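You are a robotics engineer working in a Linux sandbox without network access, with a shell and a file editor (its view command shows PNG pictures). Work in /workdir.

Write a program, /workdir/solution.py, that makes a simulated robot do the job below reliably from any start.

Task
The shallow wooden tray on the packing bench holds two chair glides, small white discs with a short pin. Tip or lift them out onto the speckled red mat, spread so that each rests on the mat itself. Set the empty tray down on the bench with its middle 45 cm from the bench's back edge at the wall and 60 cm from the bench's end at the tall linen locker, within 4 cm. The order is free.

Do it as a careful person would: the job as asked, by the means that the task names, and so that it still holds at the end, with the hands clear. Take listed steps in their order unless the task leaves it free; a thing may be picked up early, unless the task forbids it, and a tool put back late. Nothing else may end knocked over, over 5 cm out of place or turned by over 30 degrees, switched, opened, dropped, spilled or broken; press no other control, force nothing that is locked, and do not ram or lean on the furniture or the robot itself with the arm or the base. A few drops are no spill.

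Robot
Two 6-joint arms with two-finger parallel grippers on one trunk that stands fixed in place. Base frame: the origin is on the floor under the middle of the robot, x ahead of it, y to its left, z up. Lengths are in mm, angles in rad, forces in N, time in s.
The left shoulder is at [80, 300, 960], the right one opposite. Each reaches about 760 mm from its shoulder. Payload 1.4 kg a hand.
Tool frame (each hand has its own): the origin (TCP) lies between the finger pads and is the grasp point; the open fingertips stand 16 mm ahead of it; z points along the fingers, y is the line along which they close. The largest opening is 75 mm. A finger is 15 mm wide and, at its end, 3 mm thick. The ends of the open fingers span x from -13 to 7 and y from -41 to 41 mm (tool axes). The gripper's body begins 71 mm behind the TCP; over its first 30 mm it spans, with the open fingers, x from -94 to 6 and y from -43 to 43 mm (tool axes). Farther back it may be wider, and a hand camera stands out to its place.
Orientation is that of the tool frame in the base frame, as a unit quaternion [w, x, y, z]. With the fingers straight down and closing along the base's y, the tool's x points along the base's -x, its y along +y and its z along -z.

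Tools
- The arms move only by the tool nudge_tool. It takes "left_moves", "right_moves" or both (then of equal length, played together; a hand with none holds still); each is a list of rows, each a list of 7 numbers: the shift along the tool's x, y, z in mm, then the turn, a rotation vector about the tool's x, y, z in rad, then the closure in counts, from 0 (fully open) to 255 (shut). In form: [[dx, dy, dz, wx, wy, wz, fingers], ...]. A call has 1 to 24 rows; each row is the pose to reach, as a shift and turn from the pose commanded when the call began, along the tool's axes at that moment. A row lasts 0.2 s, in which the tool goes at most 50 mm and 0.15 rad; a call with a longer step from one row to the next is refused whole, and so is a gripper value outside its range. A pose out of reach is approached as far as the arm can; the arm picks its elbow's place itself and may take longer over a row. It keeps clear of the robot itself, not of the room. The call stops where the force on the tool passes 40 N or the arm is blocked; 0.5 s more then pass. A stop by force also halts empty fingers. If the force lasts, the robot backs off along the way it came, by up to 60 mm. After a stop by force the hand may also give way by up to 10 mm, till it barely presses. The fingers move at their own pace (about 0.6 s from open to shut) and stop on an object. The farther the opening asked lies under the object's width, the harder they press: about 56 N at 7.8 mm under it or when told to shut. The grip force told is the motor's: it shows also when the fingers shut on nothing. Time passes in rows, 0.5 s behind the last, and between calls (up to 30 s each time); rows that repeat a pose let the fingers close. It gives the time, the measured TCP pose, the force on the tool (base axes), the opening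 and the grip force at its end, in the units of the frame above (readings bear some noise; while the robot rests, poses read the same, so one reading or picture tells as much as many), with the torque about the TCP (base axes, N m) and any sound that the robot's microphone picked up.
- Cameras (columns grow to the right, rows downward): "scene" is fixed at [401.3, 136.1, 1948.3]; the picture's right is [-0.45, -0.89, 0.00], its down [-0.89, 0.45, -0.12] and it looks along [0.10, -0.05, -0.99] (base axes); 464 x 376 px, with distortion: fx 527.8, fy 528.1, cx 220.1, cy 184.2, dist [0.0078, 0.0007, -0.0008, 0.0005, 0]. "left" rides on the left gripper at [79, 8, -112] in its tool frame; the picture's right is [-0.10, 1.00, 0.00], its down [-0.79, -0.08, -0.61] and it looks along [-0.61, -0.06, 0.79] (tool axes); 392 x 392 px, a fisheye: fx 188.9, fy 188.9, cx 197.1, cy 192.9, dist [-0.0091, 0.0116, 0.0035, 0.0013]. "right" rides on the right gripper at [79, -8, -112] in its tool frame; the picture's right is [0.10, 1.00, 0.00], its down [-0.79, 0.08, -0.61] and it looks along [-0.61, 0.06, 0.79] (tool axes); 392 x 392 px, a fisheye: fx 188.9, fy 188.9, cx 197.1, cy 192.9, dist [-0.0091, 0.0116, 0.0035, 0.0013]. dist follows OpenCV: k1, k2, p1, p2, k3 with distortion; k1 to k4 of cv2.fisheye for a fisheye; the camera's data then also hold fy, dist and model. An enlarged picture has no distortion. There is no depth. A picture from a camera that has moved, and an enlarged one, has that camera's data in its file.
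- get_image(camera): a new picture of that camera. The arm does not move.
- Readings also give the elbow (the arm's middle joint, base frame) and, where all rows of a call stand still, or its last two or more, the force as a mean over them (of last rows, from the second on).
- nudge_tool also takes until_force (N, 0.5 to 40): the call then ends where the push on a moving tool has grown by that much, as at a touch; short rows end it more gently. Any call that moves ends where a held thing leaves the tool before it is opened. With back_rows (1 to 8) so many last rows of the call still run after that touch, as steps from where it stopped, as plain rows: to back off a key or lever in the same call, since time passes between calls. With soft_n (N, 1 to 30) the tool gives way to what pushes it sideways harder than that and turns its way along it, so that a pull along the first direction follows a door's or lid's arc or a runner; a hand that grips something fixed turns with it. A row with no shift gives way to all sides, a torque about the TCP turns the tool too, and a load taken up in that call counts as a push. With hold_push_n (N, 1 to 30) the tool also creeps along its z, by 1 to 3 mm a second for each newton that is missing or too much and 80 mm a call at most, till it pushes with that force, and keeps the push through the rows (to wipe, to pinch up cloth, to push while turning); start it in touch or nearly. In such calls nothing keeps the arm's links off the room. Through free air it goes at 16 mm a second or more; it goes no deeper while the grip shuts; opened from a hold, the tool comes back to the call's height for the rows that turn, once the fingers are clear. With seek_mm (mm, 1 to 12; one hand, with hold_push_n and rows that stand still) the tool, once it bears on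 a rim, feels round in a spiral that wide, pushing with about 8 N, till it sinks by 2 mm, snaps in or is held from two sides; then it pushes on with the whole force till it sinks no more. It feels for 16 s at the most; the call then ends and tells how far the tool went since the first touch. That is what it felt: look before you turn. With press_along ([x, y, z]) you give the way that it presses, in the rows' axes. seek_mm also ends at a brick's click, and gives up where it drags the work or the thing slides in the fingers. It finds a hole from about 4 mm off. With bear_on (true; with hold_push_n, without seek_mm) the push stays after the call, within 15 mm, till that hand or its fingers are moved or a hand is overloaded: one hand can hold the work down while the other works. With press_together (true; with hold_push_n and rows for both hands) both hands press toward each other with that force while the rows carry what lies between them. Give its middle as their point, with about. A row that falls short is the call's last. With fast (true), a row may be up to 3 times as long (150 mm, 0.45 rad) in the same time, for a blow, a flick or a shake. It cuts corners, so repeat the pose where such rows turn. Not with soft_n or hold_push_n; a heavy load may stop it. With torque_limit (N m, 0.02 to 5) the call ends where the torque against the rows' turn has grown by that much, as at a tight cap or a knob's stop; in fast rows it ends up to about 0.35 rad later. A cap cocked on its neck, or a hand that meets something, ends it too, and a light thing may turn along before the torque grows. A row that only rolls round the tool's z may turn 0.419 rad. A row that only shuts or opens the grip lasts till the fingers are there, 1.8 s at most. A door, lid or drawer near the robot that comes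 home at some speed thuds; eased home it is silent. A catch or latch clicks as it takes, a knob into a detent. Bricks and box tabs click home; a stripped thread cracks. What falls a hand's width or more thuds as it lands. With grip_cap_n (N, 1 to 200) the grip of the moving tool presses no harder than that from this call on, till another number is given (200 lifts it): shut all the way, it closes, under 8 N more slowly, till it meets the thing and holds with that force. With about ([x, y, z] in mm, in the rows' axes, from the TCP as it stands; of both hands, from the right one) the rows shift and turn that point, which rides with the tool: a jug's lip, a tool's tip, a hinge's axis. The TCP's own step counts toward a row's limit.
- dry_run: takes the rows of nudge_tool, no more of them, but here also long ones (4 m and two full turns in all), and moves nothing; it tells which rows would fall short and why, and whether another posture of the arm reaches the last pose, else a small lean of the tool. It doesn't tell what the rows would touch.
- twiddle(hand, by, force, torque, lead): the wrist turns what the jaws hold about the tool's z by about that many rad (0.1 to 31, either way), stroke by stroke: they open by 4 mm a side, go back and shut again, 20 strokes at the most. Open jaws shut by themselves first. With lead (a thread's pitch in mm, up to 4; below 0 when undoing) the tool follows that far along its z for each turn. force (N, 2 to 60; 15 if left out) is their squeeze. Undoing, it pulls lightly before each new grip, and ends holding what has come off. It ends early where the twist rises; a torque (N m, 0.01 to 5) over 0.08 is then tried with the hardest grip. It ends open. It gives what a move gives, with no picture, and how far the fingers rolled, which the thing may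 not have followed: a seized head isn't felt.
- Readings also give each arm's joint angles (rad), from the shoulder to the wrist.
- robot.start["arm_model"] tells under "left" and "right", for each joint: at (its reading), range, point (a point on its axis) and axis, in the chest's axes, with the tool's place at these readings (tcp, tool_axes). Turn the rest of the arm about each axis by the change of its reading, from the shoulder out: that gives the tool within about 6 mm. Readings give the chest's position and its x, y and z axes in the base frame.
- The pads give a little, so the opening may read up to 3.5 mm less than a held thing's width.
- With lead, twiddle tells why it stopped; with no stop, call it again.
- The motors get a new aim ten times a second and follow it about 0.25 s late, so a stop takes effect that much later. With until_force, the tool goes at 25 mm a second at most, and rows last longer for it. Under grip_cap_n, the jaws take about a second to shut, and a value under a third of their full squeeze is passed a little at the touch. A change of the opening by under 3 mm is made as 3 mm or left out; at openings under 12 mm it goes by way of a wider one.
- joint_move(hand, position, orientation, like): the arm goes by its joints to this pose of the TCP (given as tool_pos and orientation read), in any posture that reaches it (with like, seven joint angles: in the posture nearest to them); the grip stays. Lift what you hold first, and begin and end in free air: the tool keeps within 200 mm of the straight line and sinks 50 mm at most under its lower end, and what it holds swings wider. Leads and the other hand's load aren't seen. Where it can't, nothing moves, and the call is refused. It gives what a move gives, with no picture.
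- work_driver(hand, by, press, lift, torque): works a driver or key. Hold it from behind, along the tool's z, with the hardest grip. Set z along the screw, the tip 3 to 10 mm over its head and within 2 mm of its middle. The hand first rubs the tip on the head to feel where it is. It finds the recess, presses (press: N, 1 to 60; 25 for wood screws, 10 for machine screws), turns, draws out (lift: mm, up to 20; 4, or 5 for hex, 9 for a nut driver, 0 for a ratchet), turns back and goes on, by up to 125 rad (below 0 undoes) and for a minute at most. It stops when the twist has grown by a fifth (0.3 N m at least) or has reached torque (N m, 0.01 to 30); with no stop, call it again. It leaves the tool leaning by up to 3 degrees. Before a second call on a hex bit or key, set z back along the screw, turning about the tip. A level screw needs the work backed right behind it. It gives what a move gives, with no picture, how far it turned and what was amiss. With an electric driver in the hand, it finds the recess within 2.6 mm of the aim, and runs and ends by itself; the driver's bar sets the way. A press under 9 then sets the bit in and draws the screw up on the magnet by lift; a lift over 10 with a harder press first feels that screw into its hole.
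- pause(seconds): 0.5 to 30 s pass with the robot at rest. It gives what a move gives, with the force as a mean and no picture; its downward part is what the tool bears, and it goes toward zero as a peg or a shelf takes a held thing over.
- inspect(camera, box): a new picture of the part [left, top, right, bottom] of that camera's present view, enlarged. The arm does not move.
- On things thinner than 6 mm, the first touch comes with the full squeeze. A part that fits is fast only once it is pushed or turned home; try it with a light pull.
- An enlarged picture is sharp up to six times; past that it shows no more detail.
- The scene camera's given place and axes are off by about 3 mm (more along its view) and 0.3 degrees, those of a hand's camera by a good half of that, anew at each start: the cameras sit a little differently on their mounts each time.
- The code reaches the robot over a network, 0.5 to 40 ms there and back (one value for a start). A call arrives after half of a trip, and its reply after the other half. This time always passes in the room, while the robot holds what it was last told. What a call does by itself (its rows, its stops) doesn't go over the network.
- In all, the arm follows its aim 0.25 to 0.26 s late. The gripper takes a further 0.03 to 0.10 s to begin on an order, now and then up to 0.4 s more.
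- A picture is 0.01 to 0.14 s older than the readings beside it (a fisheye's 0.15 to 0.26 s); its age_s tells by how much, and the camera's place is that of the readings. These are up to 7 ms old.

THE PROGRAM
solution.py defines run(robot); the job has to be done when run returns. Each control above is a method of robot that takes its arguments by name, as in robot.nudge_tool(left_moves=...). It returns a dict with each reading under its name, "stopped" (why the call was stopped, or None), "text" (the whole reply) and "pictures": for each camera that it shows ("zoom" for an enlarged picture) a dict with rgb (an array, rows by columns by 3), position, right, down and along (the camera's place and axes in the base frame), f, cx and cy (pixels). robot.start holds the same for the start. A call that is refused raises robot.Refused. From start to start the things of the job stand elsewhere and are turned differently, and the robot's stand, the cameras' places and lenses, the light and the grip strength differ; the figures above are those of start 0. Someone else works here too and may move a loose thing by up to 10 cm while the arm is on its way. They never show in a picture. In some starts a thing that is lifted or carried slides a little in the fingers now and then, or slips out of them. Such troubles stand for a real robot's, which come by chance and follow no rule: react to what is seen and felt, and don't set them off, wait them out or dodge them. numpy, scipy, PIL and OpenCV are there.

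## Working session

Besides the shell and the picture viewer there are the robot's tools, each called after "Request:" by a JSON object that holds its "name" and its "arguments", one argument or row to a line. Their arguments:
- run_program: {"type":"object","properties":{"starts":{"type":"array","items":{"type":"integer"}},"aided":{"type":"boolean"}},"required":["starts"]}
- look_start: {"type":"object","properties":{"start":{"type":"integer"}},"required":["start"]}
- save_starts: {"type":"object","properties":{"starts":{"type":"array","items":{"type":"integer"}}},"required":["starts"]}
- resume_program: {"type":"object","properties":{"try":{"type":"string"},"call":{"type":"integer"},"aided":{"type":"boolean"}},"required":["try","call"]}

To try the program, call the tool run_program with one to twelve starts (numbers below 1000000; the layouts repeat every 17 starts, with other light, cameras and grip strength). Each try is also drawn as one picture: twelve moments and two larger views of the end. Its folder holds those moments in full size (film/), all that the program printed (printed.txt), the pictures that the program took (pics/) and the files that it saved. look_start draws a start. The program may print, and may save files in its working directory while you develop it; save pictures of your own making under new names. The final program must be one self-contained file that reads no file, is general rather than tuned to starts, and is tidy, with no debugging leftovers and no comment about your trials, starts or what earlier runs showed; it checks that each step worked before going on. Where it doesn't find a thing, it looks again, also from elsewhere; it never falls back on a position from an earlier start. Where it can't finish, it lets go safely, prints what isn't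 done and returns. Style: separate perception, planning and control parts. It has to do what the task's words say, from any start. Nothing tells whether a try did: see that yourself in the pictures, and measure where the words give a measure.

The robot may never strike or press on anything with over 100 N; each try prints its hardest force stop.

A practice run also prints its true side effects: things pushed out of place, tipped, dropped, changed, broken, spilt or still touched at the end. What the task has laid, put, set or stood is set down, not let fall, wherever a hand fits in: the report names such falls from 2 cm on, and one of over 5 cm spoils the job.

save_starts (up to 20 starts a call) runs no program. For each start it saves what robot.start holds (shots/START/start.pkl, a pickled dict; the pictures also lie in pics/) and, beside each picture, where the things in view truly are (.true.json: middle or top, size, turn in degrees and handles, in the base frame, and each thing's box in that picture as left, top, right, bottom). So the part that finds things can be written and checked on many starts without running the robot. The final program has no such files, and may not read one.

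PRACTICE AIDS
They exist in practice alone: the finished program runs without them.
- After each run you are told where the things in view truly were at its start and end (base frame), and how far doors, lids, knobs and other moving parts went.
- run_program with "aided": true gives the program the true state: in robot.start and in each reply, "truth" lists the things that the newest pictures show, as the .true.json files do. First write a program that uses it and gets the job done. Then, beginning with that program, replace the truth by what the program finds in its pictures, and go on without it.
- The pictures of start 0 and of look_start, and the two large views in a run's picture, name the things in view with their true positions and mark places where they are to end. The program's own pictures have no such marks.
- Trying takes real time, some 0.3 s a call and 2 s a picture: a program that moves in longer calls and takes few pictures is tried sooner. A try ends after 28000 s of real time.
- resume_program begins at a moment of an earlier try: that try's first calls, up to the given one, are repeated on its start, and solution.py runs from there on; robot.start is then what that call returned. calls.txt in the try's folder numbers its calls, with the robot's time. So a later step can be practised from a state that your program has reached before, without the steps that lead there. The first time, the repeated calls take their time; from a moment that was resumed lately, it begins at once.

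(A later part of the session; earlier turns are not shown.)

View /workdir/view/hands.png

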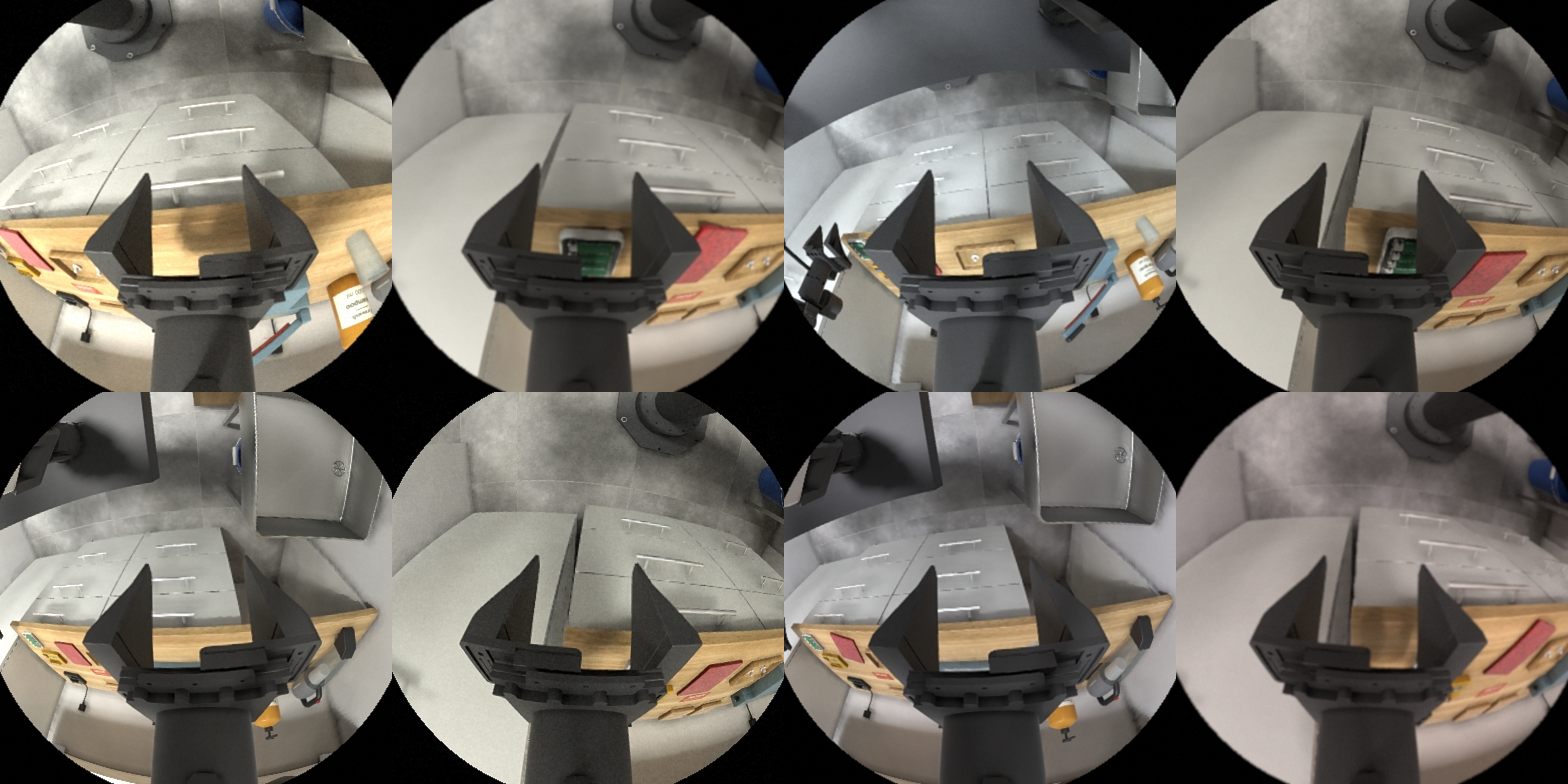

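Request:
{"name": "look_start", "arguments": {
  "start": 9
}}

```text
clock: 0.0
left_tool_pos: [210.4, 500.7, 1033.8]
left_orientation: [-0.001, -0.001, 1.0, 0.008]
left_wrist_force: [-0.4, -0.2, -1.0]
left_torque: [0.03, 0.01, 0.01]
left_width: 75.0
left_grip_force: 0.0
left_joint angles: [-0.794, 0.038, 0.0, 1.573, 1.52, 1.583, -0.792]
left_elbow: [80.9, 321.0, 1224.0]
right_tool_pos: [398.5, -302.5, 884.3]
right_orientation: [0.003, 0.0, 1.0, -0.003]
right_wrist_force: [0.3, -0.2, 0.1]
right_torque: [0.0, 0.01, 0.02]
right_width: 75.0
right_grip_force: 0.1
right_joint angles: [-0.005, 0.468, 0.0, 1.628, 1.038, 1.576, -0.003]
right_elbow: [199.0, -301.1, 1196.1]
chest position: [0.1, -0.0, 960.1]
chest axes: [[1.0, 0.0, 0.0], [0.0, 1.0, 0.0], [0.0, 0.0, 1.0]]
pictures: runs/002_start9/pics/000_scene.png, runs/002_start9/pics/000_right.png, runs/002_start9/pics/000_left.png
```

View /workdir/runs/002_start9/pics/000_scene.png

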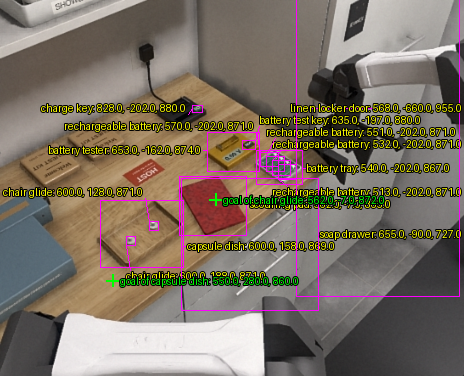

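```bash
cd /workdir; python3 -c "
import pickle,cv2,numpy as np
d=pickle.load(open('shots/9/start.pkl','rb'))
cv2.imwrite('view/a.png',cv2.resize(d['pictures']['scene']['rgb'][:,:,::-1],None,fx=3,fy=3,interpolation=cv2.INTER_CUBIC))
"
```

```text
(no output)
```

View /workdir/view/a.png

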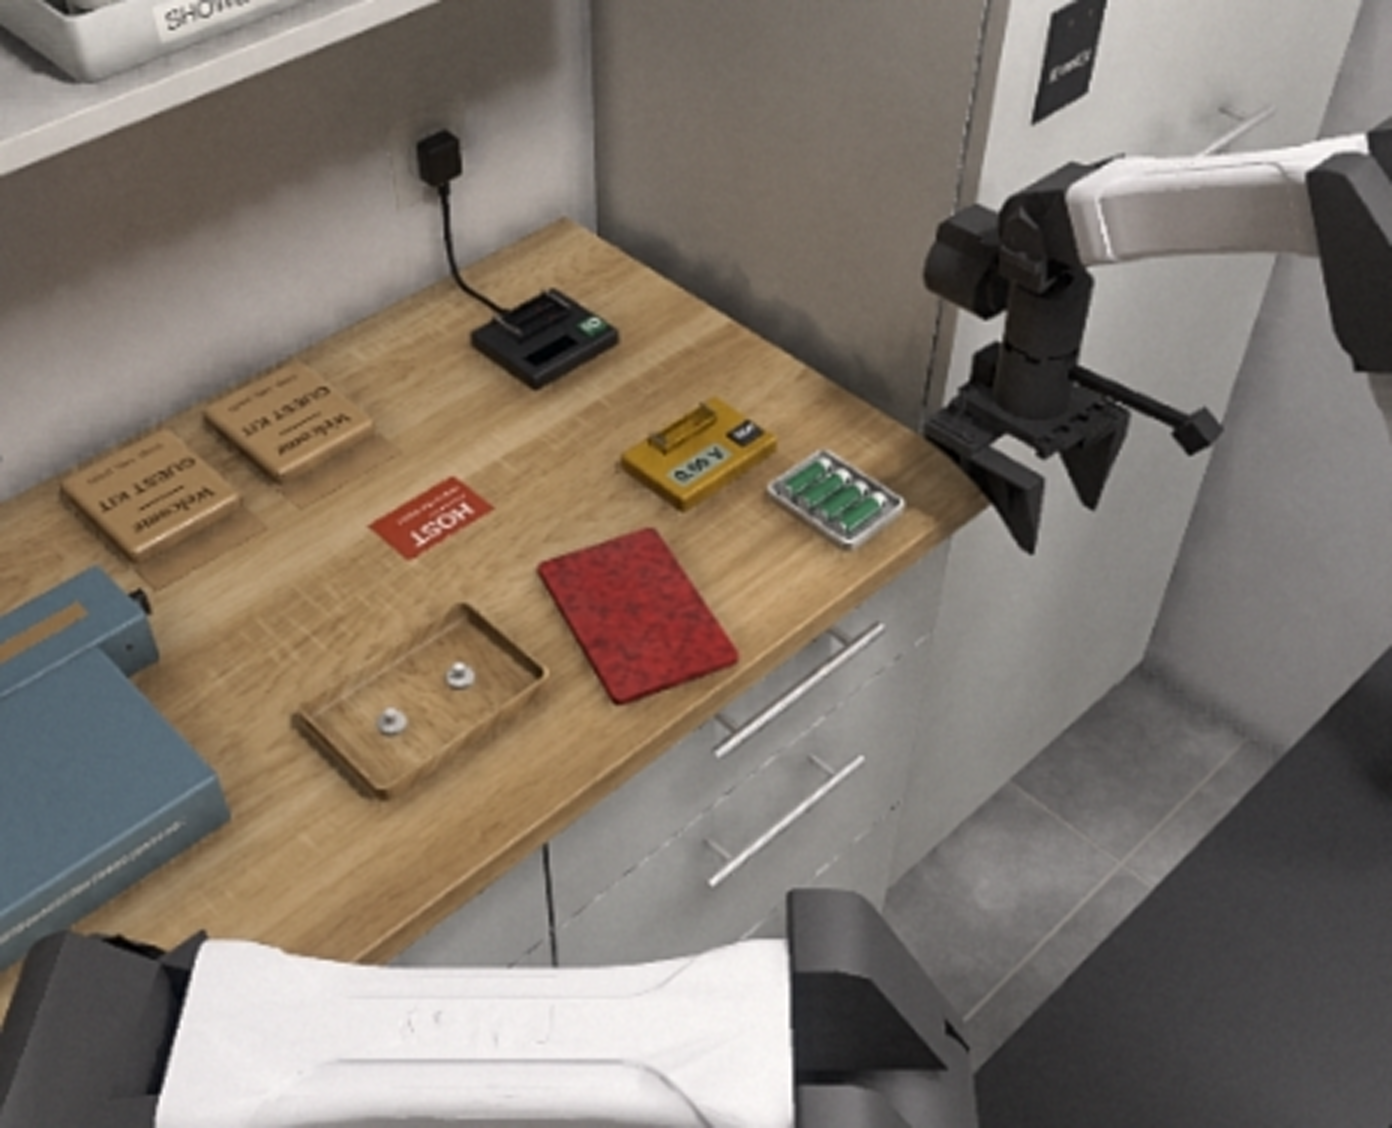

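```bash
mkdir -p /workdir/dev; cd /workdir/dev; cat > kin.py <<'EOF'
import numpy as np
from scipy.spatial.transform import Rotation as Rot
from scipy.optimize import least_squares
class Arm:
    def __init__(s,m,chest):
        s.at=np.array(m['at']); s.rng=np.array(m['range']); s.pt=np.array(m['point'])+chest
        s.ax=np.array(m['axis']); s.tcp=np.array(m['tcp'])+chest; s.R=np.array(m['tool_axes']).T
    def fk(s,q):
        R=np.eye(3); t=np.zeros(3)
        for i in range(7):
            if not s.ax[i].any(): continue
            Ri=Rot.from_rotvec(s.ax[i]/np.linalg.norm(s.ax[i])*(q[i]-s.at[i])).as_matrix()
            t=t+R@(s.pt[i]-Ri@s.pt[i]); R=R@Ri
        return R@s.tcp+t,R@s.R
    def ik(s,p,R,q0=None):
        idx=[0,1,3,4,5,6]; q=(s.at if q0 is None else q0).copy()
        def f(x):
            q[idx]=x; pp,RR=s.fk(q)
            return np.r_[pp-p,200*Rot.from_matrix(R.T@RR).as_rotvec()]
        r=least_squares(f,np.clip(q[idx],s.rng[idx,0]+1e-3,s.rng[idx,1]-1e-3),bounds=(s.rng[idx,0],s.rng[idx,1]))
        q[idx]=r.x
        return q,np.linalg.norm(r.fun)
def tool(heading,pitch,roll=0):
    R0=np.diag([-1.,1,-1])
    return Rot.from_euler('z',heading).as_matrix()@Rot.from_euler('y',-pitch).as_matrix()@R0@Rot.from_euler('z',roll).as_matrix()
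EOF
python3 -c "
import pickle,numpy as np
from kin import *
np.set_printoptions(precision=2,suppress=True)
d=pickle.load(open('../shots/0/start.pkl','rb'))
A=Arm(d['arm_model']['left'],np.array(d['chest position']))
print(tool(0,0.5))
for th in [0,10,20,30,35,40,45,50,55,60]:
    R=tool(0,np.radians(th)); last=None
    for r in range(400,800,4):
        q,e=A.ik(np.array([60+r,300,872])-10*R[:,2],R)
        if e>0.5: break
        last=(r,q.copy())
    print(th,last, 'cam z',(np.array([0,0,872])+R@[79,8,-122]))
"

```

```text
[[-0.88  0.    0.48]
 [ 0.    1.    0.  ]
 [-0.48  0.   -0.88]]
0 (460, array([-0.  ,  1.1 ,  0.  ,  0.54,  1.5 ,  1.57, -0.  ])) cam z [-79.   8. 994.]
10 (508, array([-0.  ,  1.19,  0.  ,  0.35,  1.43,  1.57, -0.  ])) cam z [-98.98   8.   978.43]
20 (552, array([-0.  ,  1.16,  0.  ,  0.43,  1.21,  1.57, -0.  ])) cam z [-115.96    8.    959.62]
30 (600, array([-0.  ,  1.22,  0.  ,  0.35,  1.05,  1.57, -0.  ])) cam z [-129.42    8.    938.16]
35 (624, array([-0.  ,  1.29,  0.  ,  0.24,  1.  ,  1.57, -0.  ])) cam z [-134.69    8.    926.62]
40 (644, array([-0.  ,  1.22,  0.  ,  0.42,  0.8 ,  1.57, -0.  ])) cam z [-138.94    8.    914.68]
45 (668, array([-0.  ,  1.34,  0.  ,  0.24,  0.78,  1.57, -0.  ])) cam z [-142.13    8.    902.41]
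50 (688, array([-0.  ,  1.32,  0.  ,  0.34,  0.62,  1.57, -0.  ])) cam z [-144.24    8.    889.9 ]
55 (708, array([-0.  ,  1.39,  0.  ,  0.24,  0.55,  1.57, -0.  ])) cam z [-145.25    8.    877.26]
60 (724, array([-0.  ,  1.35,  0.  ,  0.39,  0.35,  1.57, -0.  ])) cam z [-145.16    8.    864.58]
```

```bash
cd /workdir; cat > solution.py <<'EOF'
import pickle, numpy as np
from scipy.spatial.transform import Rotation as Rot
LOG=[]
def tool(heading,pitch,roll=0):
    return Rot.from_euler('z',heading).as_matrix()@Rot.from_euler('y',-pitch).as_matrix()@np.diag([-1.,1,-1])@Rot.from_euler('z',roll).as_matrix()
def pose(r,h):
    w,x,y,z=r[h+'_orientation']
    return np.array(r[h+'_tool_pos']),Rot.from_quat([x,y,z,w]).as_matrix()
def run(robot):
    st={'r':robot.start}
    def call(name,**k):
        r=getattr(robot,name)(**k); LOG.append((name,k,r))
        print('>>',name,{a:b for a,b in k.items() if 'moves' not in a},list(r.get('pictures',{}))); print(r['text'])
        if 'left_tool_pos' in r: st['r']=r
        return r
    def go(h,p,R,grip=0,**k):
        p0,R0=pose(st['r'],h)
        d=R0.T@(np.array(p)-p0); w=Rot.from_matrix(R0.T@R).as_rotvec()
        n=int(max(1,np.ceil(np.linalg.norm(d)/30),np.ceil(np.linalg.norm(w)/0.1)))
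        rows=[[*map(float,d*(i+1)/n),*map(float,w*(i+1)/n),grip] for i in range(n)]
        r=call('nudge_tool',**{h+'_moves':rows},**k)
        p1,R1=pose(r,h); print('   ERR',p1-p,np.degrees(Rot.from_matrix(R1@R.T).as_rotvec()))
    def zoom(cam,p,half):
        c=robot.start['pictures'][cam]; v=np.array(p)-c['position']
        u=c['cx']+c['f']*v@c['right']/(v@c['along']); w=c['cy']+c['f']*v@c['down']/(v@c['along'])
        return call('inspect',camera=cam,box=[int(u-half),int(w-half),int(u+half),int(w+half)])
    T=[t for t in robot.start['truth']]
    g=[np.array(t['centre']) for t in T if t['name']=='chair glide']
    zoom('scene',(g[0]+g[1])/2,50)
    zoom('scene',g[0],15)
    call('get_image',camera='scene')
    go('left',[396,300,1000],tool(0,0))
    G=g[0]; hd=np.arctan2(G[1]-300,G[0]-60)
    R=tool(hd,np.radians(35))
    go('left',G+[-30,0,150],R)
    call('get_image',camera='left')
    go('left',G+[0,0,70],R,130)
    call('get_image',camera='left')
    call('inspect',camera='left',box=[130,60,270,200])
    zoom('scene',G+[-40,20,100],90)
    go('left',G+[0,0,35],R,130)
    call('get_image',camera='left')
    call('inspect',camera='left',box=[160,100,230,170])
    call('inspect',camera='left',box=[130,110,270,250])
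    zoom('scene',G+[-40,20,50],70)
    pickle.dump(LOG,open('log.pkl','wb'))
EOF
```

```text
(no output)
```

Request:
{"name": "run_program", "arguments": {
  "starts": [9],
  "aided": true
}}

```text
start 9: the program ran to its end; ended at 7 s after 15 calls; force stops 0; side effects: none; picture: runs/003_start9/film.png
truly, at the start (base frame, mm): chair glide middle [600.0, 188.0, 871.0], turned 90.0 degrees; scouring pad middle [562.0, -7.0, 865.0], turned -18.0 degrees; chair glide middle [600.0, 128.0, 871.0], turned 90.0 degrees; capsule dish middle [600.0, 158.0, 869.0], turned 90.0 degrees; packing bench top [570.0, 150.0, 860.0], turned -90.0 degrees; rechargeable battery middle [513.0, -202.0, 871.0], turned -90.0 degrees; rechargeable battery middle [532.0, -202.0, 871.0], turned -90.0 degrees; battery tray middle [540.0, -202.0, 867.0], turned -90.0 degrees; rechargeable battery middle [551.0, -202.0, 871.0], turned -90.0 degrees; rechargeable battery middle [570.0, -202.0, 871.0], turned -90.0 degrees; battery test key middle [635.0, -197.0, 880.0], slid to -0.0 (shut 0.0, open 2.0); battery tester middle [653.0, -162.0, 874.0], turned -90.0 degrees; soap drawer middle [655.0, -90.0, 727.0], slid to -0.0 (shut 0.0, open 330.0); linen locker door middle [568.0, -660.0, 955.0], turned to 0.0 degrees (shut 0.0, open 88.0); charge key middle [828.0, -202.0, 880.0], slid to -0.0 (shut 0.0, open 2.0)
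truly, at the end (base frame, mm): chair glide middle [601.0, 158.0, 871.0], turned 91.0 degrees; scouring pad middle [562.0, -7.0, 865.0], turned -18.0 degrees; chair glide middle [600.0, 128.0, 871.0], turned 90.0 degrees; capsule dish middle [600.0, 158.0, 869.0], turned 90.0 degrees; packing bench top [570.0, 150.0, 860.0], turned -90.0 degrees; rechargeable battery middle [513.0, -202.0, 871.0], turned -90.0 degrees; rechargeable battery middle [532.0, -202.0, 871.0], turned -90.0 degrees; battery tray middle [540.0, -202.0, 867.0], turned -90.0 degrees; rechargeable battery middle [551.0, -202.0, 871.0], turned -90.0 degrees; rechargeable battery middle [570.0, -202.0, 871.0], turned -90.0 degrees; seal time dial middle [800.0, 264.0, 886.0], turned to 0.0 degrees (shut 0.0, open 200.0); host's key card middle [750.0, 38.0, 861.0], turned 90.0 degrees; tablet drawer middle [655.0, 370.0, 727.0], slid to 0.0 (shut 0.0, open 330.0); battery test key middle [635.0, -197.0, 880.0], slid to -0.0 (shut 0.0, open 2.0); bag sealer middle [722.0, 420.0, 902.0], turned -90.0 degrees; battery tester middle [653.0, -162.0, 874.0], turned -90.0 degrees
truly, parts that move: battery test key slides from 0 (shut) to 2 (open) mm: -0 at the start, -0 to -0 on the way, -0 at the end; soap drawer slides from 0 (shut) to 330 (open) mm: -0 at the start, -0 to -0 on the way, -0 at the end; linen locker door turns from 0 (shut) to 88 (open) degrees: 0 at the start, 0 to 0 on the way, 0 at the end; charge key slides from 0 (shut) to 2 (open) mm: -0 at the start, -0 to -0 on the way, -0 at the end; tablet drawer slides from 0 (shut) to 330 (open) mm: 0 at the start, 0 to 0 on the way, 0 at the end; seal time dial turns from 0 (shut) to 200 (open) degrees: 0 at the start, 0 to 0 on the way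, 0 at the end; sealer arm turns from -32 (shut) to 0 (open) degrees: -32 at the start, -32 to -32 on the way, -32 at the end
[0.0, 1.0, 0.0], [0.0, 0.0, 1.0]]
   ERR [-3.8  1.9  0. ] [-0.34663249  0.89824012  0.50314421]
>> get_image {'camera': 'left'} ['left']
taken
>> nudge_tool {} []
clock: 5.6
left_tool_pos: [604.9, 186.1, 948.5]
left_orientation: [0.31, 0.1, 0.945, -0.031]
left_wrist_force: [-0.4, 0.2, 2.6]
left_torque: [0.02, 0.1, 0.05]
left_width: 37.1
left_grip_force: 0.1
left_joint angles: [0.206, 0.74, 0.0, 1.019, 0.75, 1.573, -0.005]
left_elbow: [253.9, 259.0, 1155.2]
right_tool_pos: [398.6, -302.7, 884.3]
right_orientation: [0.003, 0.001, 1.0, -0.003]
right_wrist_force: [0.0, -0.1, -1.5]
right_torque: [0.0, 0.03, -0.02]
right_width: 75.0
right_grip_force: 0.0
right_joint angles: [-0.005, 0.468, 0.0, 1.628, 1.038, 1.576, -0.003]
right_elbow: [199.0, -301.1, 1196.1]
left joints allow a turn about the tool's z of: [2.094, -2.094]
chest position: [0.1, -0.0, 960.1]
chest axes: [[1.0, 0.0, 0.0], [0.0, 1.0, 0.0], [0.0, 0.0, 1.0]]
   ERR [ 4.9 -1.9  7.5] [-0.07673516 -1.31512599 -0.30185525]
>> get_image {'camera': 'left'} ['left']
taken
>> inspect {'camera': 'left', 'box': [130, 60, 270, 200]} ['zoom']
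2.18 times; it has an f, cx and cy of its own
>> inspect {'camera': 'scene', 'box': [41, 130, 221, 310]} ['zoom']
2.11 times; it has an f, cx and cy of its own
>> nudge_tool {} []
clock: 6.6
left_tool_pos: [600.3, 189.3, 903.5]
left_orientation: [0.296, 0.098, 0.95, -0.028]
left_wrist_force: [-4.7, 1.0, -0.1]
left_torque: [-0.05, 0.04, 0.0]
left_width: 37.1
left_grip_force: 0.2
left_joint angles: [0.202, 0.752, 0.0, 1.164, 0.621, 1.573, -0.003]
left_elbow: [256.2, 260.0, 1152.9]
right_tool_pos: [398.6, -302.8, 884.3]
right_orientation: [0.003, 0.001, 1.0, -0.003]
right_wrist_force: [-0.7, 0.1, 0.3]
right_torque: [0.01, 0.05, 0.01]
right_width: 75.0
right_grip_force: 0.2
right_joint angles: [-0.005, 0.468, 0.0, 1.628, 1.038, 1.576, -0.003]
right_elbow: [199.0, -301.1, 1196.1]
left joints allow a turn about the tool's z of: [2.094, -2.094]
chest position: [0.1, -0.0, 960.1]
chest axes: [[1.0, 0.0, 0.0], [0.0, 1.0, 0.0], [0.0, 0.0, 1.0]]
   ERR [ 0.3  1.3 -2.5] [0.35453553 0.35175883 0.02493693]
>> get_image {'camera': 'left'} ['left']
taken
>> inspect {'camera': 'left', 'box': [160, 100, 230, 170]} ['zoom']
4.91 times; it has an f, cx and cy of its own
>> inspect {'camera': 'left', 'box': [130, 110, 270, 250]} ['zoom']
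2.48 times; it has an f, cx and cy of its own
>> inspect {'camera': 'scene', 'box': [64, 167, 204, 307]} ['zoom']
2.72 times; it has an f, cx and cy of its own
```

```bash
cd /workdir/runs/003_start9; ls . pics film; cat calls.txt | cut -c1-200; grep ERR printed.txt; python3 -c "
import pickle,cv2,numpy as np
L=pickle.load(open('log.pkl','rb'))
ims=[]
for n,k,r in L:
    for c,p in r.get('pictures',{}).items():
        print(n,c,p['rgb'].shape,{a:b for a,b in p.items() if a!='rgb'})
        c=np.zeros((392,470,3),np.uint8); im=p['rgb'][:392,:470,::-1]; c[:im.shape[0],:im.shape[1]]=im; ims.append(c)
while len(ims)%3: ims.append(ims[0]*0)
cv2.imwrite('../../view/a.png',np.vstack([np.hstack(ims[i:i+3]) for i in range(0,len(ims),3)]))
"
```

```text
.:
calls.txt
film
film.png
log.pkl
pics
printed.txt
solution.py

film:
00_0s.png
01_0s.png
02_0s.png
03_0s.png
04_0s.png
05_0s.png
06_6s.png
07_6s.png
08_6s.png
09_6s.png
10_7s.png
11_7s.png

pics:
000_left.json
000_left.png
000_right.json
000_right.png
000_scene.json
000_scene.png
001_zoom.json
001_zoom.png
002_zoom.json
002_zoom.png
003_scene.json
003_scene.png
006_left.json
006_left.png
009_left.json
009_left.png
010_zoom.json
010_zoom.png
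011_zoom.json
011_zoom.png
013_left.json
013_left.png
014_zoom.json
014_zoom.png
015_zoom.json
015_zoom.png
016_zoom.json
016_zoom.png
1 0.0 s inspect
2 0.0 s inspect
3 0.1 s get_image
4 2.6 s nudge_tool
5 4.5 s nudge_tool
6 4.5 s get_image
7 5.6 s nudge_tool
8 5.6 s get_image
9 5.7 s inspect
10 5.7 s inspect
11 6.6 s nudge_tool
12 6.6 s get_image
13 6.6 s inspect
14 6.6 s inspect
15 6.6 s inspect
   ERR [0.9 0.5 0.2] [ 0.         -0.45836318 -0.22918159]
   ERR [-3.8  1.9  0. ] [-0.34663249  0.89824012  0.50314421]
   ERR [ 4.9 -1.9  7.5] [-0.07673516 -1.31512599 -0.30185525]
   ERR [ 0.3  1.3 -2.5] [0.35453553 0.35175883 0.02493693]
inspect zoom (380, 464, 3) {'position': array([ -29.1,  533.3, 1728.7]), 'right': array([-0.6854, -0.7282,  0.    ]), 'down': array([-0.5177,  0.4873, -0.7033]), 'along': array([ 0.5121, -0.482 , -0.7109]), 'f': 2010.7, 'cx': 517.5, 'cy': 19.6, 'age_s': 0.045}
inspect zoom (380, 464, 3) {'position': array([ -29.1,  533.3, 1728.7]), 'right': array([-0.6854, -0.7282,  0.    ]), 'down': array([-0.5177,  0.4873, -0.7033]), 'along': array([ 0.5121, -0.482 , -0.7109]), 'f': 6696.5, 'cx': 1335.0, 'cy': -466.3, 'age_s': 0.031}
get_image scene (376, 464, 3) {'position': array([ -29.1,  533.3, 1728.7]), 'right': array([-0.6854, -0.7282,  0.    ]), 'down': array([-0.5177,  0.4873, -0.7033]), 'along': array([ 0.5121, -0.482 , -0.7109]), 'f': 528.7, 'cx': 220.1, 'cy': 184.2, 'fy': 529.0, 'dist': array([ 0.0078,  0.0007, -0.0008,  0.0005,  0.    ]), 'model': 'radial', 'age_s': 0.051}
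get_image left (392, 392, 3) {'position': array([ 441.7,  221.5, 1068.5]), 'right': array([0.272 , 0.9613, 0.0442]), 'down': array([ 0.2879, -0.1251,  0.9495]), 'along': array([ 0.9182, -0.2456, -0.3108]), 'f': 188.9, 'cx': 197.1, 'cy': 192.9, 'fy': 188.9, 'dist': array([-0.0091,  0.0116,  0.0035,  0.0013]), 'model': 'fisheye', 'age_s': 0.192}
get_image left (392, 392, 3) {'position': array([478.7, 219.5, 991.4]), 'right': array([0.2842, 0.9568, 0.0605]), 'down': array([ 0.2505, -0.135 ,  0.9586]), 'along': array([ 0.9255, -0.2572, -0.2781]), 'f': 188.9, 'cx': 197.1, 'cy': 192.9, 'fy': 188.9, 'dist': array([-0.0091,  0.0116,  0.0035,  0.0013]), 'model': 'fisheye', 'age_s': 0.188}
inspect zoom (392, 392, 3) {'position': array([478.7, 219.5, 991.5]), 'right': array([0.2842, 0.9568, 0.0605]), 'down': array([ 0.2505, -0.135 ,  0.9586]), 'along': array([ 0.9255, -0.2572, -0.2781]), 'f': 412.5, 'cx': 186.7, 'cy': 374.7, 'age_s': 0.198}
inspect zoom (380, 464, 3) {'position': array([ -29.1,  533.3, 1728.7]), 'right': array([-0.6854, -0.7282,  0.    ]), 'down': array([-0.5177,  0.4873, -0.7033]), 'along': array([ 0.5121, -0.482 , -0.7109]), 'f': 1117.1, 'cx': 420.1, 'cy': 114.4, 'age_s': 0.045}
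get_image left (392, 392, 3) {'position': array([475.1, 222.2, 950.4]), 'right': array([0.2811, 0.9579, 0.0589]), 'down': array([ 0.2782, -0.1401,  0.9503]), 'along': array([ 0.9185, -0.2508, -0.3059]), 'f': 188.9, 'cx': 197.1, 'cy': 192.9, 'fy': 188.9, 'dist': array([-0.0091,  0.0116,  0.0035,  0.0013]), 'model': 'fisheye', 'age_s': 0.203}
inspect zoom (392, 392, 3) {'position': array([475.1, 222.2, 950.4]), 'right': array([0.281 , 0.9579, 0.0589]), 'down': array([ 0.2782, -0.14  ,  0.9503]), 'along': array([ 0.9185, -0.2507, -0.3059]), 'f': 927.0, 'cx': 207.6, 'cy': 504.9, 'age_s': 0.19}
inspect zoom (392, 392, 3) {'position': array([475.1, 222.3, 950.4]), 'right': array([0.2809, 0.9579, 0.0588]), 'down': array([ 0.2783, -0.14  ,  0.9503]), 'along': array([ 0.9185, -0.2506, -0.3059]), 'f': 468.3, 'cx': 186.9, 'cy': 235.2, 'age_s': 0.177}
inspect zoom (380, 464, 3) {'position': array([ -29.1,  533.3, 1728.7]), 'right': array([-0.6854, -0.7282,  0.    ]), 'down': array([-0.5177,  0.4873, -0.7033]), 'along': array([ 0.5121, -0.482 , -0.7109]), 'f': 1435.8, 'cx': 465.8, 'cy': 46.6, 'age_s': 0.024}
```

View /workdir/view/a.png

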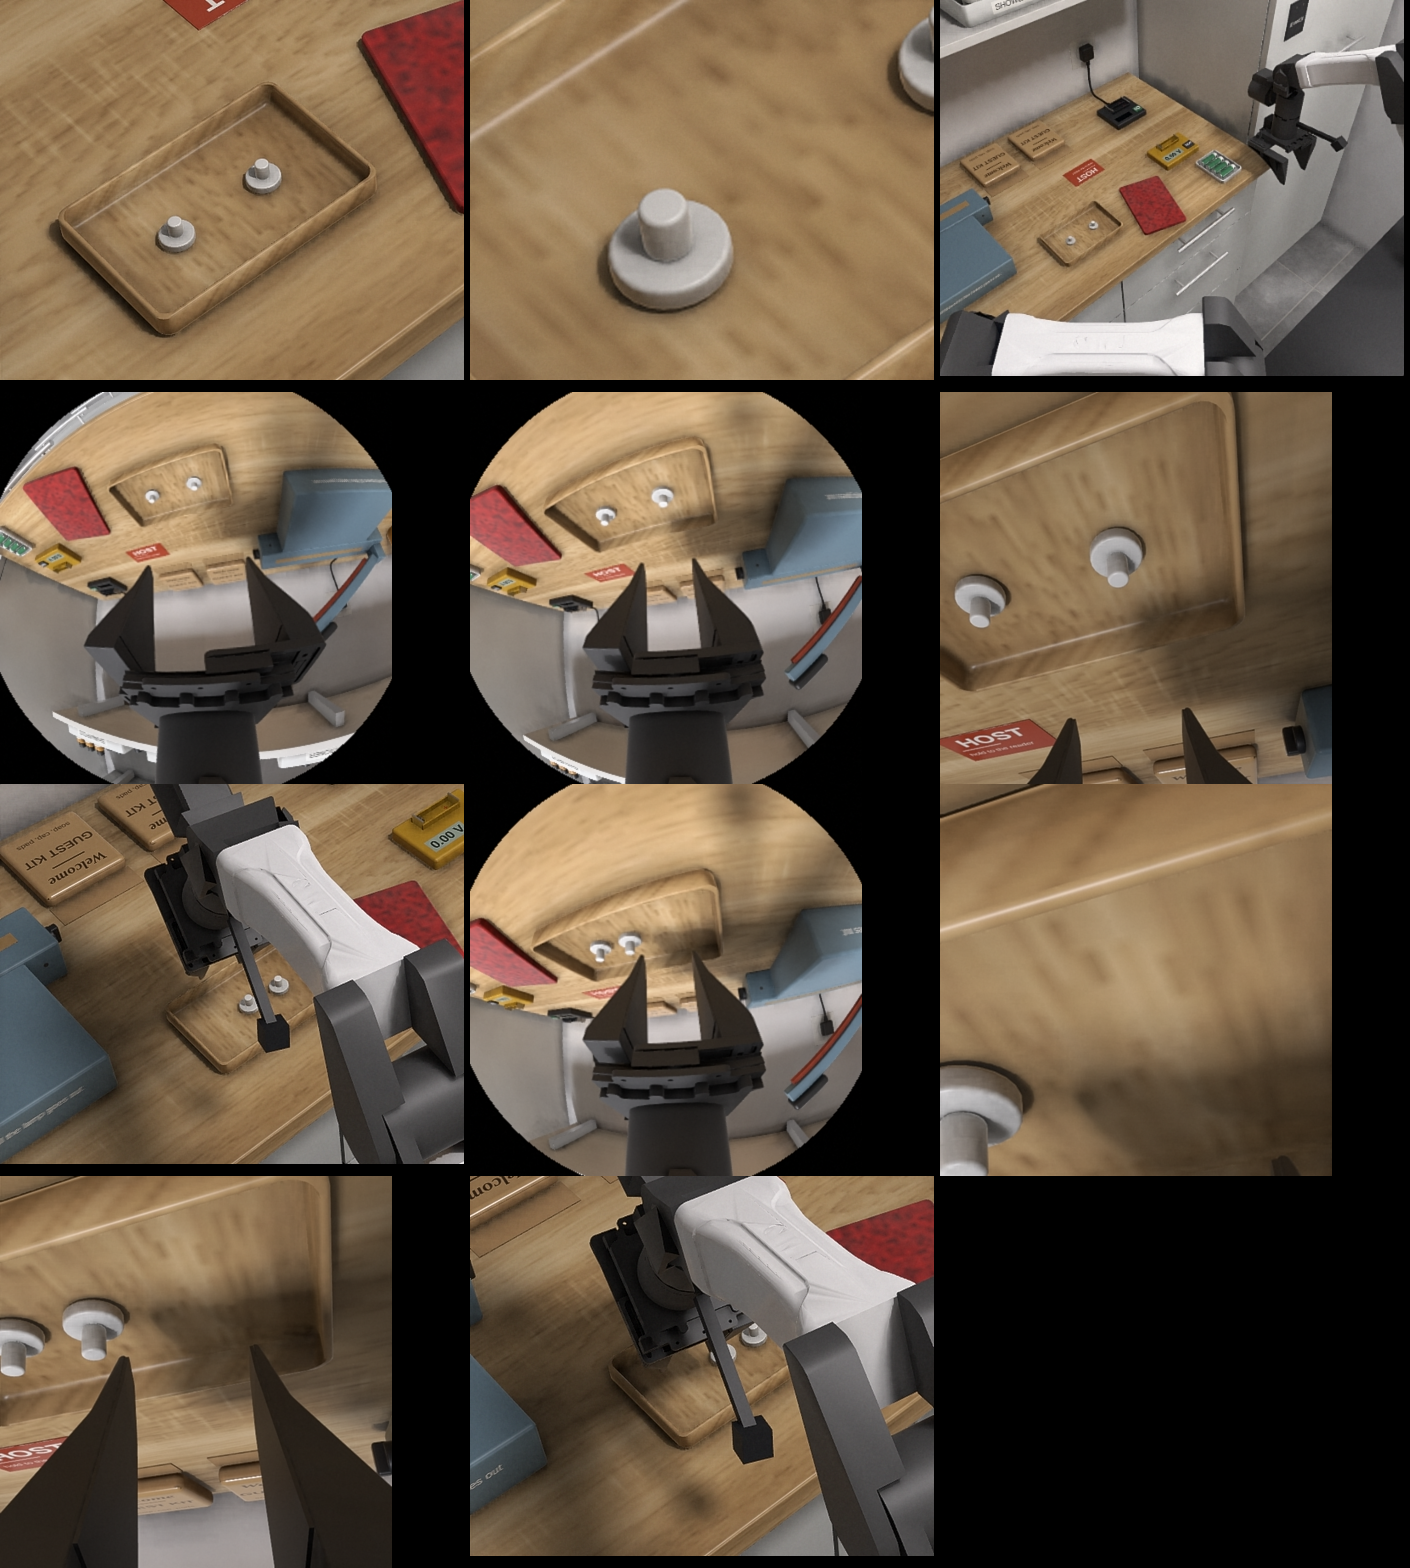

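```bash
cd /workdir; cat > dev/head.py <<'EOF'
import pickle, numpy as np
from scipy.spatial.transform import Rotation as Rot
np.set_printoptions(precision=1,suppress=True)
LOG=[]
def tool(heading,pitch,roll=0):
    return Rot.from_euler('z',heading).as_matrix()@Rot.from_euler('y',-pitch).as_matrix()@np.diag([-1.,1,-1])@Rot.from_euler('z',roll).as_matrix()
def pose(r,h):
    w,x,y,z=r[h+'_orientation']
    return np.array(r[h+'_tool_pos']),Rot.from_quat([x,y,z,w]).as_matrix()
class B:
    def __init__(s,robot): s.robot=robot; s.r=robot.start; LOG.append(('start',{},robot.start))
    def call(s,name,**k):
        r=getattr(s.robot,name)(**k)
        if 'left_tool_pos' in r: s.r=r
        LOG.append((name,k,dict(r,last={a:b for a,b in s.r.items() if a not in('pictures','truth')})))
        return r
    def go(s,h,p,R,grip=0,step=30,hold=1,**k):
        p0,R0=pose(s.r,h)
        d=R0.T@(np.array(p)-p0); w=Rot.from_matrix(R0.T@R).as_rotvec()
        n=int(max(1,np.ceil(np.linalg.norm(d)/step),np.ceil(np.linalg.norm(w)/0.1)))
        rows=[[*map(float,d*(i+1)/n),*map(float,w*(i+1)/n),grip] for i in range(n)]
        rows+=[rows[-1]]*hold
        r=s.call('nudge_tool',**{h+'_moves':rows},**k)
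        p1,R1=pose(r,h); print('go',h,np.array(p,float),'err',p1-p,np.degrees(Rot.from_matrix(R1@R.T).as_rotvec()),'F',r[h+'_wrist_force'],'w',r[h+'_width'],r['stopped'] or '')
        return r
    def zoom(s,p,half):
        c=s.robot.start['pictures']['scene']; v=np.array(p)-c['position']
        u=c['cx']+c['f']*v@c['right']/(v@c['along']); w=c['cy']+c['f']*v@c['down']/(v@c['along'])
        u=np.clip(u,half,464-half); w=np.clip(w,half,376-half)
        return s.call('inspect',camera='scene',box=[int(u-half),int(w-half),int(u+half),int(w+half)])
def save(): pickle.dump(LOG,open('log.pkl','wb'))
EOF
cat > dev/montage.py <<'EOF'
import pickle,cv2,numpy as np,sys
L=pickle.load(open(sys.argv[1]+'/log.pkl','rb'))
ims=[]
for i,(n,k,r) in enumerate(L):
    if n=='start': continue
    for c,p in r.get('pictures',{}).items():
        c=np.zeros((392,470,3),np.uint8); im=p['rgb'][:392,:470,::-1]; c[:im.shape[0],:im.shape[1]]=im
        cv2.putText(c,str(i),(5,20),0,0.7,(0,255,0),2); ims.append(c)
if len(sys.argv)>2: ims=ims[int(sys.argv[2]):int(sys.argv[3])]
while len(ims)%3: ims.append(ims[0]*0)
cv2.imwrite('/workdir/view/a.png',np.vstack([np.hstack(ims[i:i+3]) for i in range(0,len(ims),3)]))
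EOF
cat dev/head.py > solution.py; cat >> solution.py <<'EOF'
def run(robot):
    b=B(robot)
    b.go('right',[400,-300,1000],tool(0,0))
    b.go('left',[396,300,1050],tool(0,0))
    p,R=pose(b.r,'right')
    b.zoom(p+[0,0,20],45)
    b.go('right',[400,-300,1000],tool(0,0),255,hold=4)
    b.zoom(p+[0,0,0],25)
    b.go('right',[400,-300,1000],tool(np.pi/2,0),130,hold=4)
    p,R=pose(b.r,'right')
    b.zoom(p+[0,0,20],45)
    b.go('right',[400,-300,1000],tool(0,0),0)
    b.go('right',[300,-330,1000],tool(0,0),0)
    for P,hd,th in [([450,250,1100],0,10),([500,150,1100],-0.3,20),([550,100,1000],-0.35,35),([620,100,940],-0.35,45),([620,-50,940],-0.55,48),([560,250,940],0,25)]:
        b.go('left',P,tool(hd,np.radians(th)),130)
        b.call('get_image',camera='left')
    save()
EOF
```

```text
(no output)
```

Request:
{"name": "run_program", "arguments": {
  "starts": [10],
  "aided": true
}}

```text
start 10: the program ran to its end; ended at 25 s after 21 calls; force stops 0; side effects: none; picture: runs/004_start10/film.png
truly, at the start (base frame, mm): chair glide middle [650.0, 117.0, 871.0], turned 90.0 degrees; scouring pad middle [662.0, -95.0, 865.0], turned 173.0 degrees; chair glide middle [650.0, 57.0, 871.0], turned 90.0 degrees; capsule dish middle [650.0, 87.0, 869.0], turned 90.0 degrees; packing bench top [620.0, 150.0, 860.0], turned -90.0 degrees; rechargeable battery middle [563.0, -273.0, 871.0], turned -90.0 degrees; rechargeable battery middle [582.0, -273.0, 871.0], turned -90.0 degrees; battery tray middle [590.0, -273.0, 867.0], turned -90.0 degrees; rechargeable battery middle [601.0, -273.0, 871.0], turned -90.0 degrees; rechargeable battery middle [620.0, -273.0, 871.0], turned -90.0 degrees; battery test key middle [685.0, -268.0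, 880.0], slid to -0.0 (shut 0.0, open 2.0); battery tester middle [703.0, -233.0, 874.0], turned -90.0 degrees; tablet drawer middle [705.0, 370.0, 727.0], slid to 0.0 (shut 0.0, open 330.0); refill beaker middle [610.0, 600.0, 900.0], turned -90.0 degrees; bag sealer middle [772.0, 420.0, 902.0], turned -90.0 degrees; soap drawer middle [705.0, -90.0, 727.0], slid to -0.0 (shut 0.0, open 330.0)
truly, at the end (base frame, mm): chair glide middle [650.0, 117.0, 871.0], turned 90.0 degrees; scouring pad middle [662.0, -95.0, 865.0], turned 173.0 degrees; chair glide middle [650.0, 57.0, 871.0], turned 90.0 degrees; capsule dish middle [650.0, 87.0, 869.0], turned 90.0 degrees; packing bench top [620.0, 150.0, 860.0], turned -90.0 degrees; tablet drawer middle [705.0, 370.0, 727.0], slid to 0.0 (shut 0.0, open 330.0); bag sealer middle [772.0, 420.0, 902.0], turned -90.0 degrees; rechargeable battery middle [563.0, -273.0, 871.0], turned -90.0 degrees; seal time dial middle [850.0, 264.0, 886.0], turned to 0.0 degrees (shut 0.0, open 200.0); rechargeable battery middle [582.0, -273.0, 871.0], turned -90.0 degrees; battery tray middle [590.0, -273.0, 867.0], turned -90.0 degrees; rechargeable battery middle [601.0, -273.0, 871.0], turned -90.0 degrees; rechargeable battery middle [620.0, -273.0, 871.0], turned -90.0 degrees; sealer arm middle [850.0, 413.0, 1023.0], turned to -32.0 degrees (shut -32.0, open 0.0); refill beaker middle [610.0, 600.0, 900.0], turned -90.0 degrees; host's key card middle [800.0, -33.0, 861.0], turned 90.0 degrees
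truly, parts that move: battery test key slides from 0 (shut) to 2 (open) mm: -0 at the start, -0 to -0 on the way, -0 at the end; tablet drawer slides from 0 (shut) to 330 (open) mm: 0 at the start, 0 to 0 on the way, 0 at the end; soap drawer slides from 0 (shut) to 330 (open) mm: -0 at the start, -0 to -0 on the way, -0 at the end; linen locker door turns from 0 (shut) to 88 (open) degrees: 0 at the start, 0 to 0 on the way, 0 at the end; seal time dial turns from 0 (shut) to 200 (open) degrees: 0 at the start, 0 to 0 on the way, 0 at the end; sealer arm turns from -32 (shut) to 0 (open) degrees: -32 at the start, -32 to -32 on the way, -32 at the end
go right [ 400. -300. 1000.] err [-0.4  0.4 -2.8] [ 0.   0.1 -0.1] F [-3.1, 0.1, -1.8] w 75.0 
go left [ 396.  300. 1050.] err [  0.5  -0.9 -42.8] [ 0.1 -0.1 -0.3] F [-0.8, 0.8, -1.8] w 75.0 
go right [ 400. -300. 1000.] err [-0.1 -0.2  2.6] [-0.1 -0.2  0. ] F [-3.0, 0.1, -1.5] w 0.0 
go right [ 400. -300. 1000.] err [ 2.4 -0.8 -2.2] [ 0.1  0.7 -0.3] F [4.3, 0.3, 1.6] w 37.1 
go right [ 400. -300. 1000.] err [-3.6  1.2  3.5] [ 0.2 -0.6  1.1] F [-4.4, 1.0, -1.9] w 75.0 
go right [ 300. -330. 1000.] err [ 3.6 -0.3 -2.6] [ 0.2  0.5 -1. ] F [3.1, 0.3, 2.1] w 75.0 
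go left [ 450.  250. 1100.] err [-52.8  48.3 -89.8] [ 0.2  9.5 -0.2] F [3.8, 1.0, 1.0] w 37.1 
go left [ 500.  150. 1100.] err [-94.  135.8 -78.9] [ 2.9 16.5 15.3] F [-5.6, 0.7, -3.4] w 37.1 
go left [ 550.  100. 1000.] err [-3.8 -0.7  0.9] [-0.7  0.4  0.5] F [-6.5, 3.1, -2.0] w 37.1 
go left [620. 100. 940.] err [ 2.8 -3.4  5.3] [ 0.2 -0.8 -0. ] F [-1.4, -0.4, 2.0] w 37.1 
go left [620. -50. 940.] err [ 1.5 14.1 -6.8] [0.3 0.7 0.6] F [-4.6, 3.5, -0.5] w 37.1 
go left [560. 250. 940.] err [-2.6 -2.9 -8.4] [-0.1  0.8 -0.6] F [3.0, -0.3, -0.4] w 37.1
```

```bash
cd /workdir; python3 dev/montage.py runs/004_start10; python3 -c "
import pickle
L=pickle.load(open('runs/004_start10/log.pkl','rb'))
for i in [2,10,11,12,18]: print(i,L[i][2]['text'][:900],'\n')
"
```

```text
2 clock: 3.1
left_tool_pos: [396.5, 299.1, 1007.2]
left_orientation: [0.001, 0.003, 1.0, 0.001]
left_wrist_force: [-0.8, 0.8, -1.8]
left_torque: [0.04, -0.02, -0.06]
left_width: 75.0
left_grip_force: 0.0
left_joint angles: [0.003, 0.442, 0.0, 1.175, 1.524, 1.573, -0.003]
left_elbow: [193.1, 299.0, 1198.9]
left hand out of reach, approached as far as the arm can: row 5 (row 5: joint 4 at its end (1 is at the shoulder); short by 10.0 mm and 0.0 rad)
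right_tool_pos: [399.6, -299.6, 997.2]
right_orientation: [-0.001, 0.001, 1.0, -0.001]
right_wrist_force: [-2.2, 0.1, -0.8]
right_torque: [-0.04, -0.04, 0.03]
right_width: 75.0
right_grip_force: 0.0
right_joint angles: [0.0, 0.45, 0.0, 1.203, 1.491, 1.573, 0.003]
right_elbow: [194.9, -300.1, 1198.0]
left joints allow a turn about the tool's z of: [2.094, -2.094]
chest position: [0.1, 0.1, 959.9]
chest axes: [[1.0, 0.0, 0.0], [0.0, 1.0, 0.0], [0.0 

10 clock: 16.2
left_tool_pos: [397.2, 298.3, 1010.2]
left_orientation: [0.004, 0.002, 1.0, 0.002]
left_wrist_force: [3.8, 1.0, 1.0]
left_torque: [-0.04, 0.04, -0.01]
left_width: 37.1
left_grip_force: 0.1
left_joint angles: [0.007, 0.44, 0.0, 1.162, 1.531, 1.574, 0.003]
left_elbow: [193.1, 299.0, 1198.9]
left hand out of reach, approached as far as the arm can: row 1 (row 1: joint 4 at its end (1 is at the shoulder); short by 29.0 mm and 0.035 rad)
right_tool_pos: [303.5, -330.2, 997.5]
right_orientation: [-0.004, 0.009, 1.0, 0.002]
right_wrist_force: [4.3, 0.6, 0.9]
right_torque: [-0.01, 0.04, -0.04]
right_width: 75.0
right_grip_force: 0.0
right_joint angles: [-0.108, 0.072, 0.0, 1.684, 1.393, 1.567, -0.091]
right_elbow: [99.0, -304.2, 1223.0]
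left joints allow a turn about the tool's z of: [2.094, -2.094]
chest position: [0.1, 0.1, 959.9]
chest axes: [[1.0, 0.0, 0.0], [0.0, 1.0, 0.0], [0.0 

11 taken 

12 clock: 17.0
left_tool_pos: [406.0, 285.8, 1021.1]
left_orientation: [0.029, 0.016, 0.999, 0.001]
left_wrist_force: [-5.6, 0.7, -3.4]
left_torque: [0.0, -0.05, -0.05]
left_width: 37.1
left_grip_force: 0.0
left_joint angles: [0.042, 0.442, 0.0, 1.11, 1.534, 1.573, 0.009]
left_elbow: [193.0, 295.1, 1199.0]
left hand out of reach, approached as far as the arm can: row 1 (row 1: joint 4 at its end (1 is at the shoulder); short by 11.0 mm and 0.017 rad)
right_tool_pos: [303.5, -330.2, 997.5]
right_orientation: [-0.004, 0.009, 1.0, 0.002]
right_wrist_force: [3.4, -0.4, 1.3]
right_torque: [0.03, 0.04, -0.06]
right_width: 75.0
right_grip_force: 0.3
right_joint angles: [-0.108, 0.072, 0.0, 1.684, 1.393, 1.567, -0.091]
right_elbow: [99.0, -304.2, 1223.0]
left joints allow a turn about the tool's z of: [2.094, -2.094]
chest position: [0.1, 0.1, 959.9]
chest axes: [[1.0, 0.0, 0.0], [0.0, 1.0, 0.0], [ 

18 clock: 22.5
left_tool_pos: [621.5, -35.9, 933.2]
left_orientation: [0.386, 0.244, 0.883, -0.108]
left_wrist_force: [-4.6, 3.5, -0.5]
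left_torque: [-0.07, -0.12, 0.01]
left_width: 37.1
left_grip_force: 0.1
left_joint angles: [0.539, 1.203, 0.0, 0.312, 0.801, 1.567, -0.002]
left_elbow: [288.9, 163.1, 1055.1]
left hand out of reach, approached as far as the arm can: row 5 (row 5: the arm is stretched; short by 9.0 mm and 0.017 rad)
right_tool_pos: [303.5, -330.2, 997.5]
right_orientation: [-0.004, 0.009, 1.0, 0.002]
right_wrist_force: [3.7, 0.7, 1.6]
right_torque: [-0.01, 0.06, -0.01]
right_width: 75.0
right_grip_force: 0.0
right_joint angles: [-0.108, 0.072, 0.0, 1.684, 1.393, 1.567, -0.091]
right_elbow: [99.0, -304.2, 1223.0]
left joints allow a turn about the tool's z of: [0.349, -0.349]
chest position: [0.1, 0.1, 959.9]
chest axes: [[1.0, 0.0, 0.0], [0.0, 1.0, 0.0], [0.0, 0.0, 1.0]] 
```

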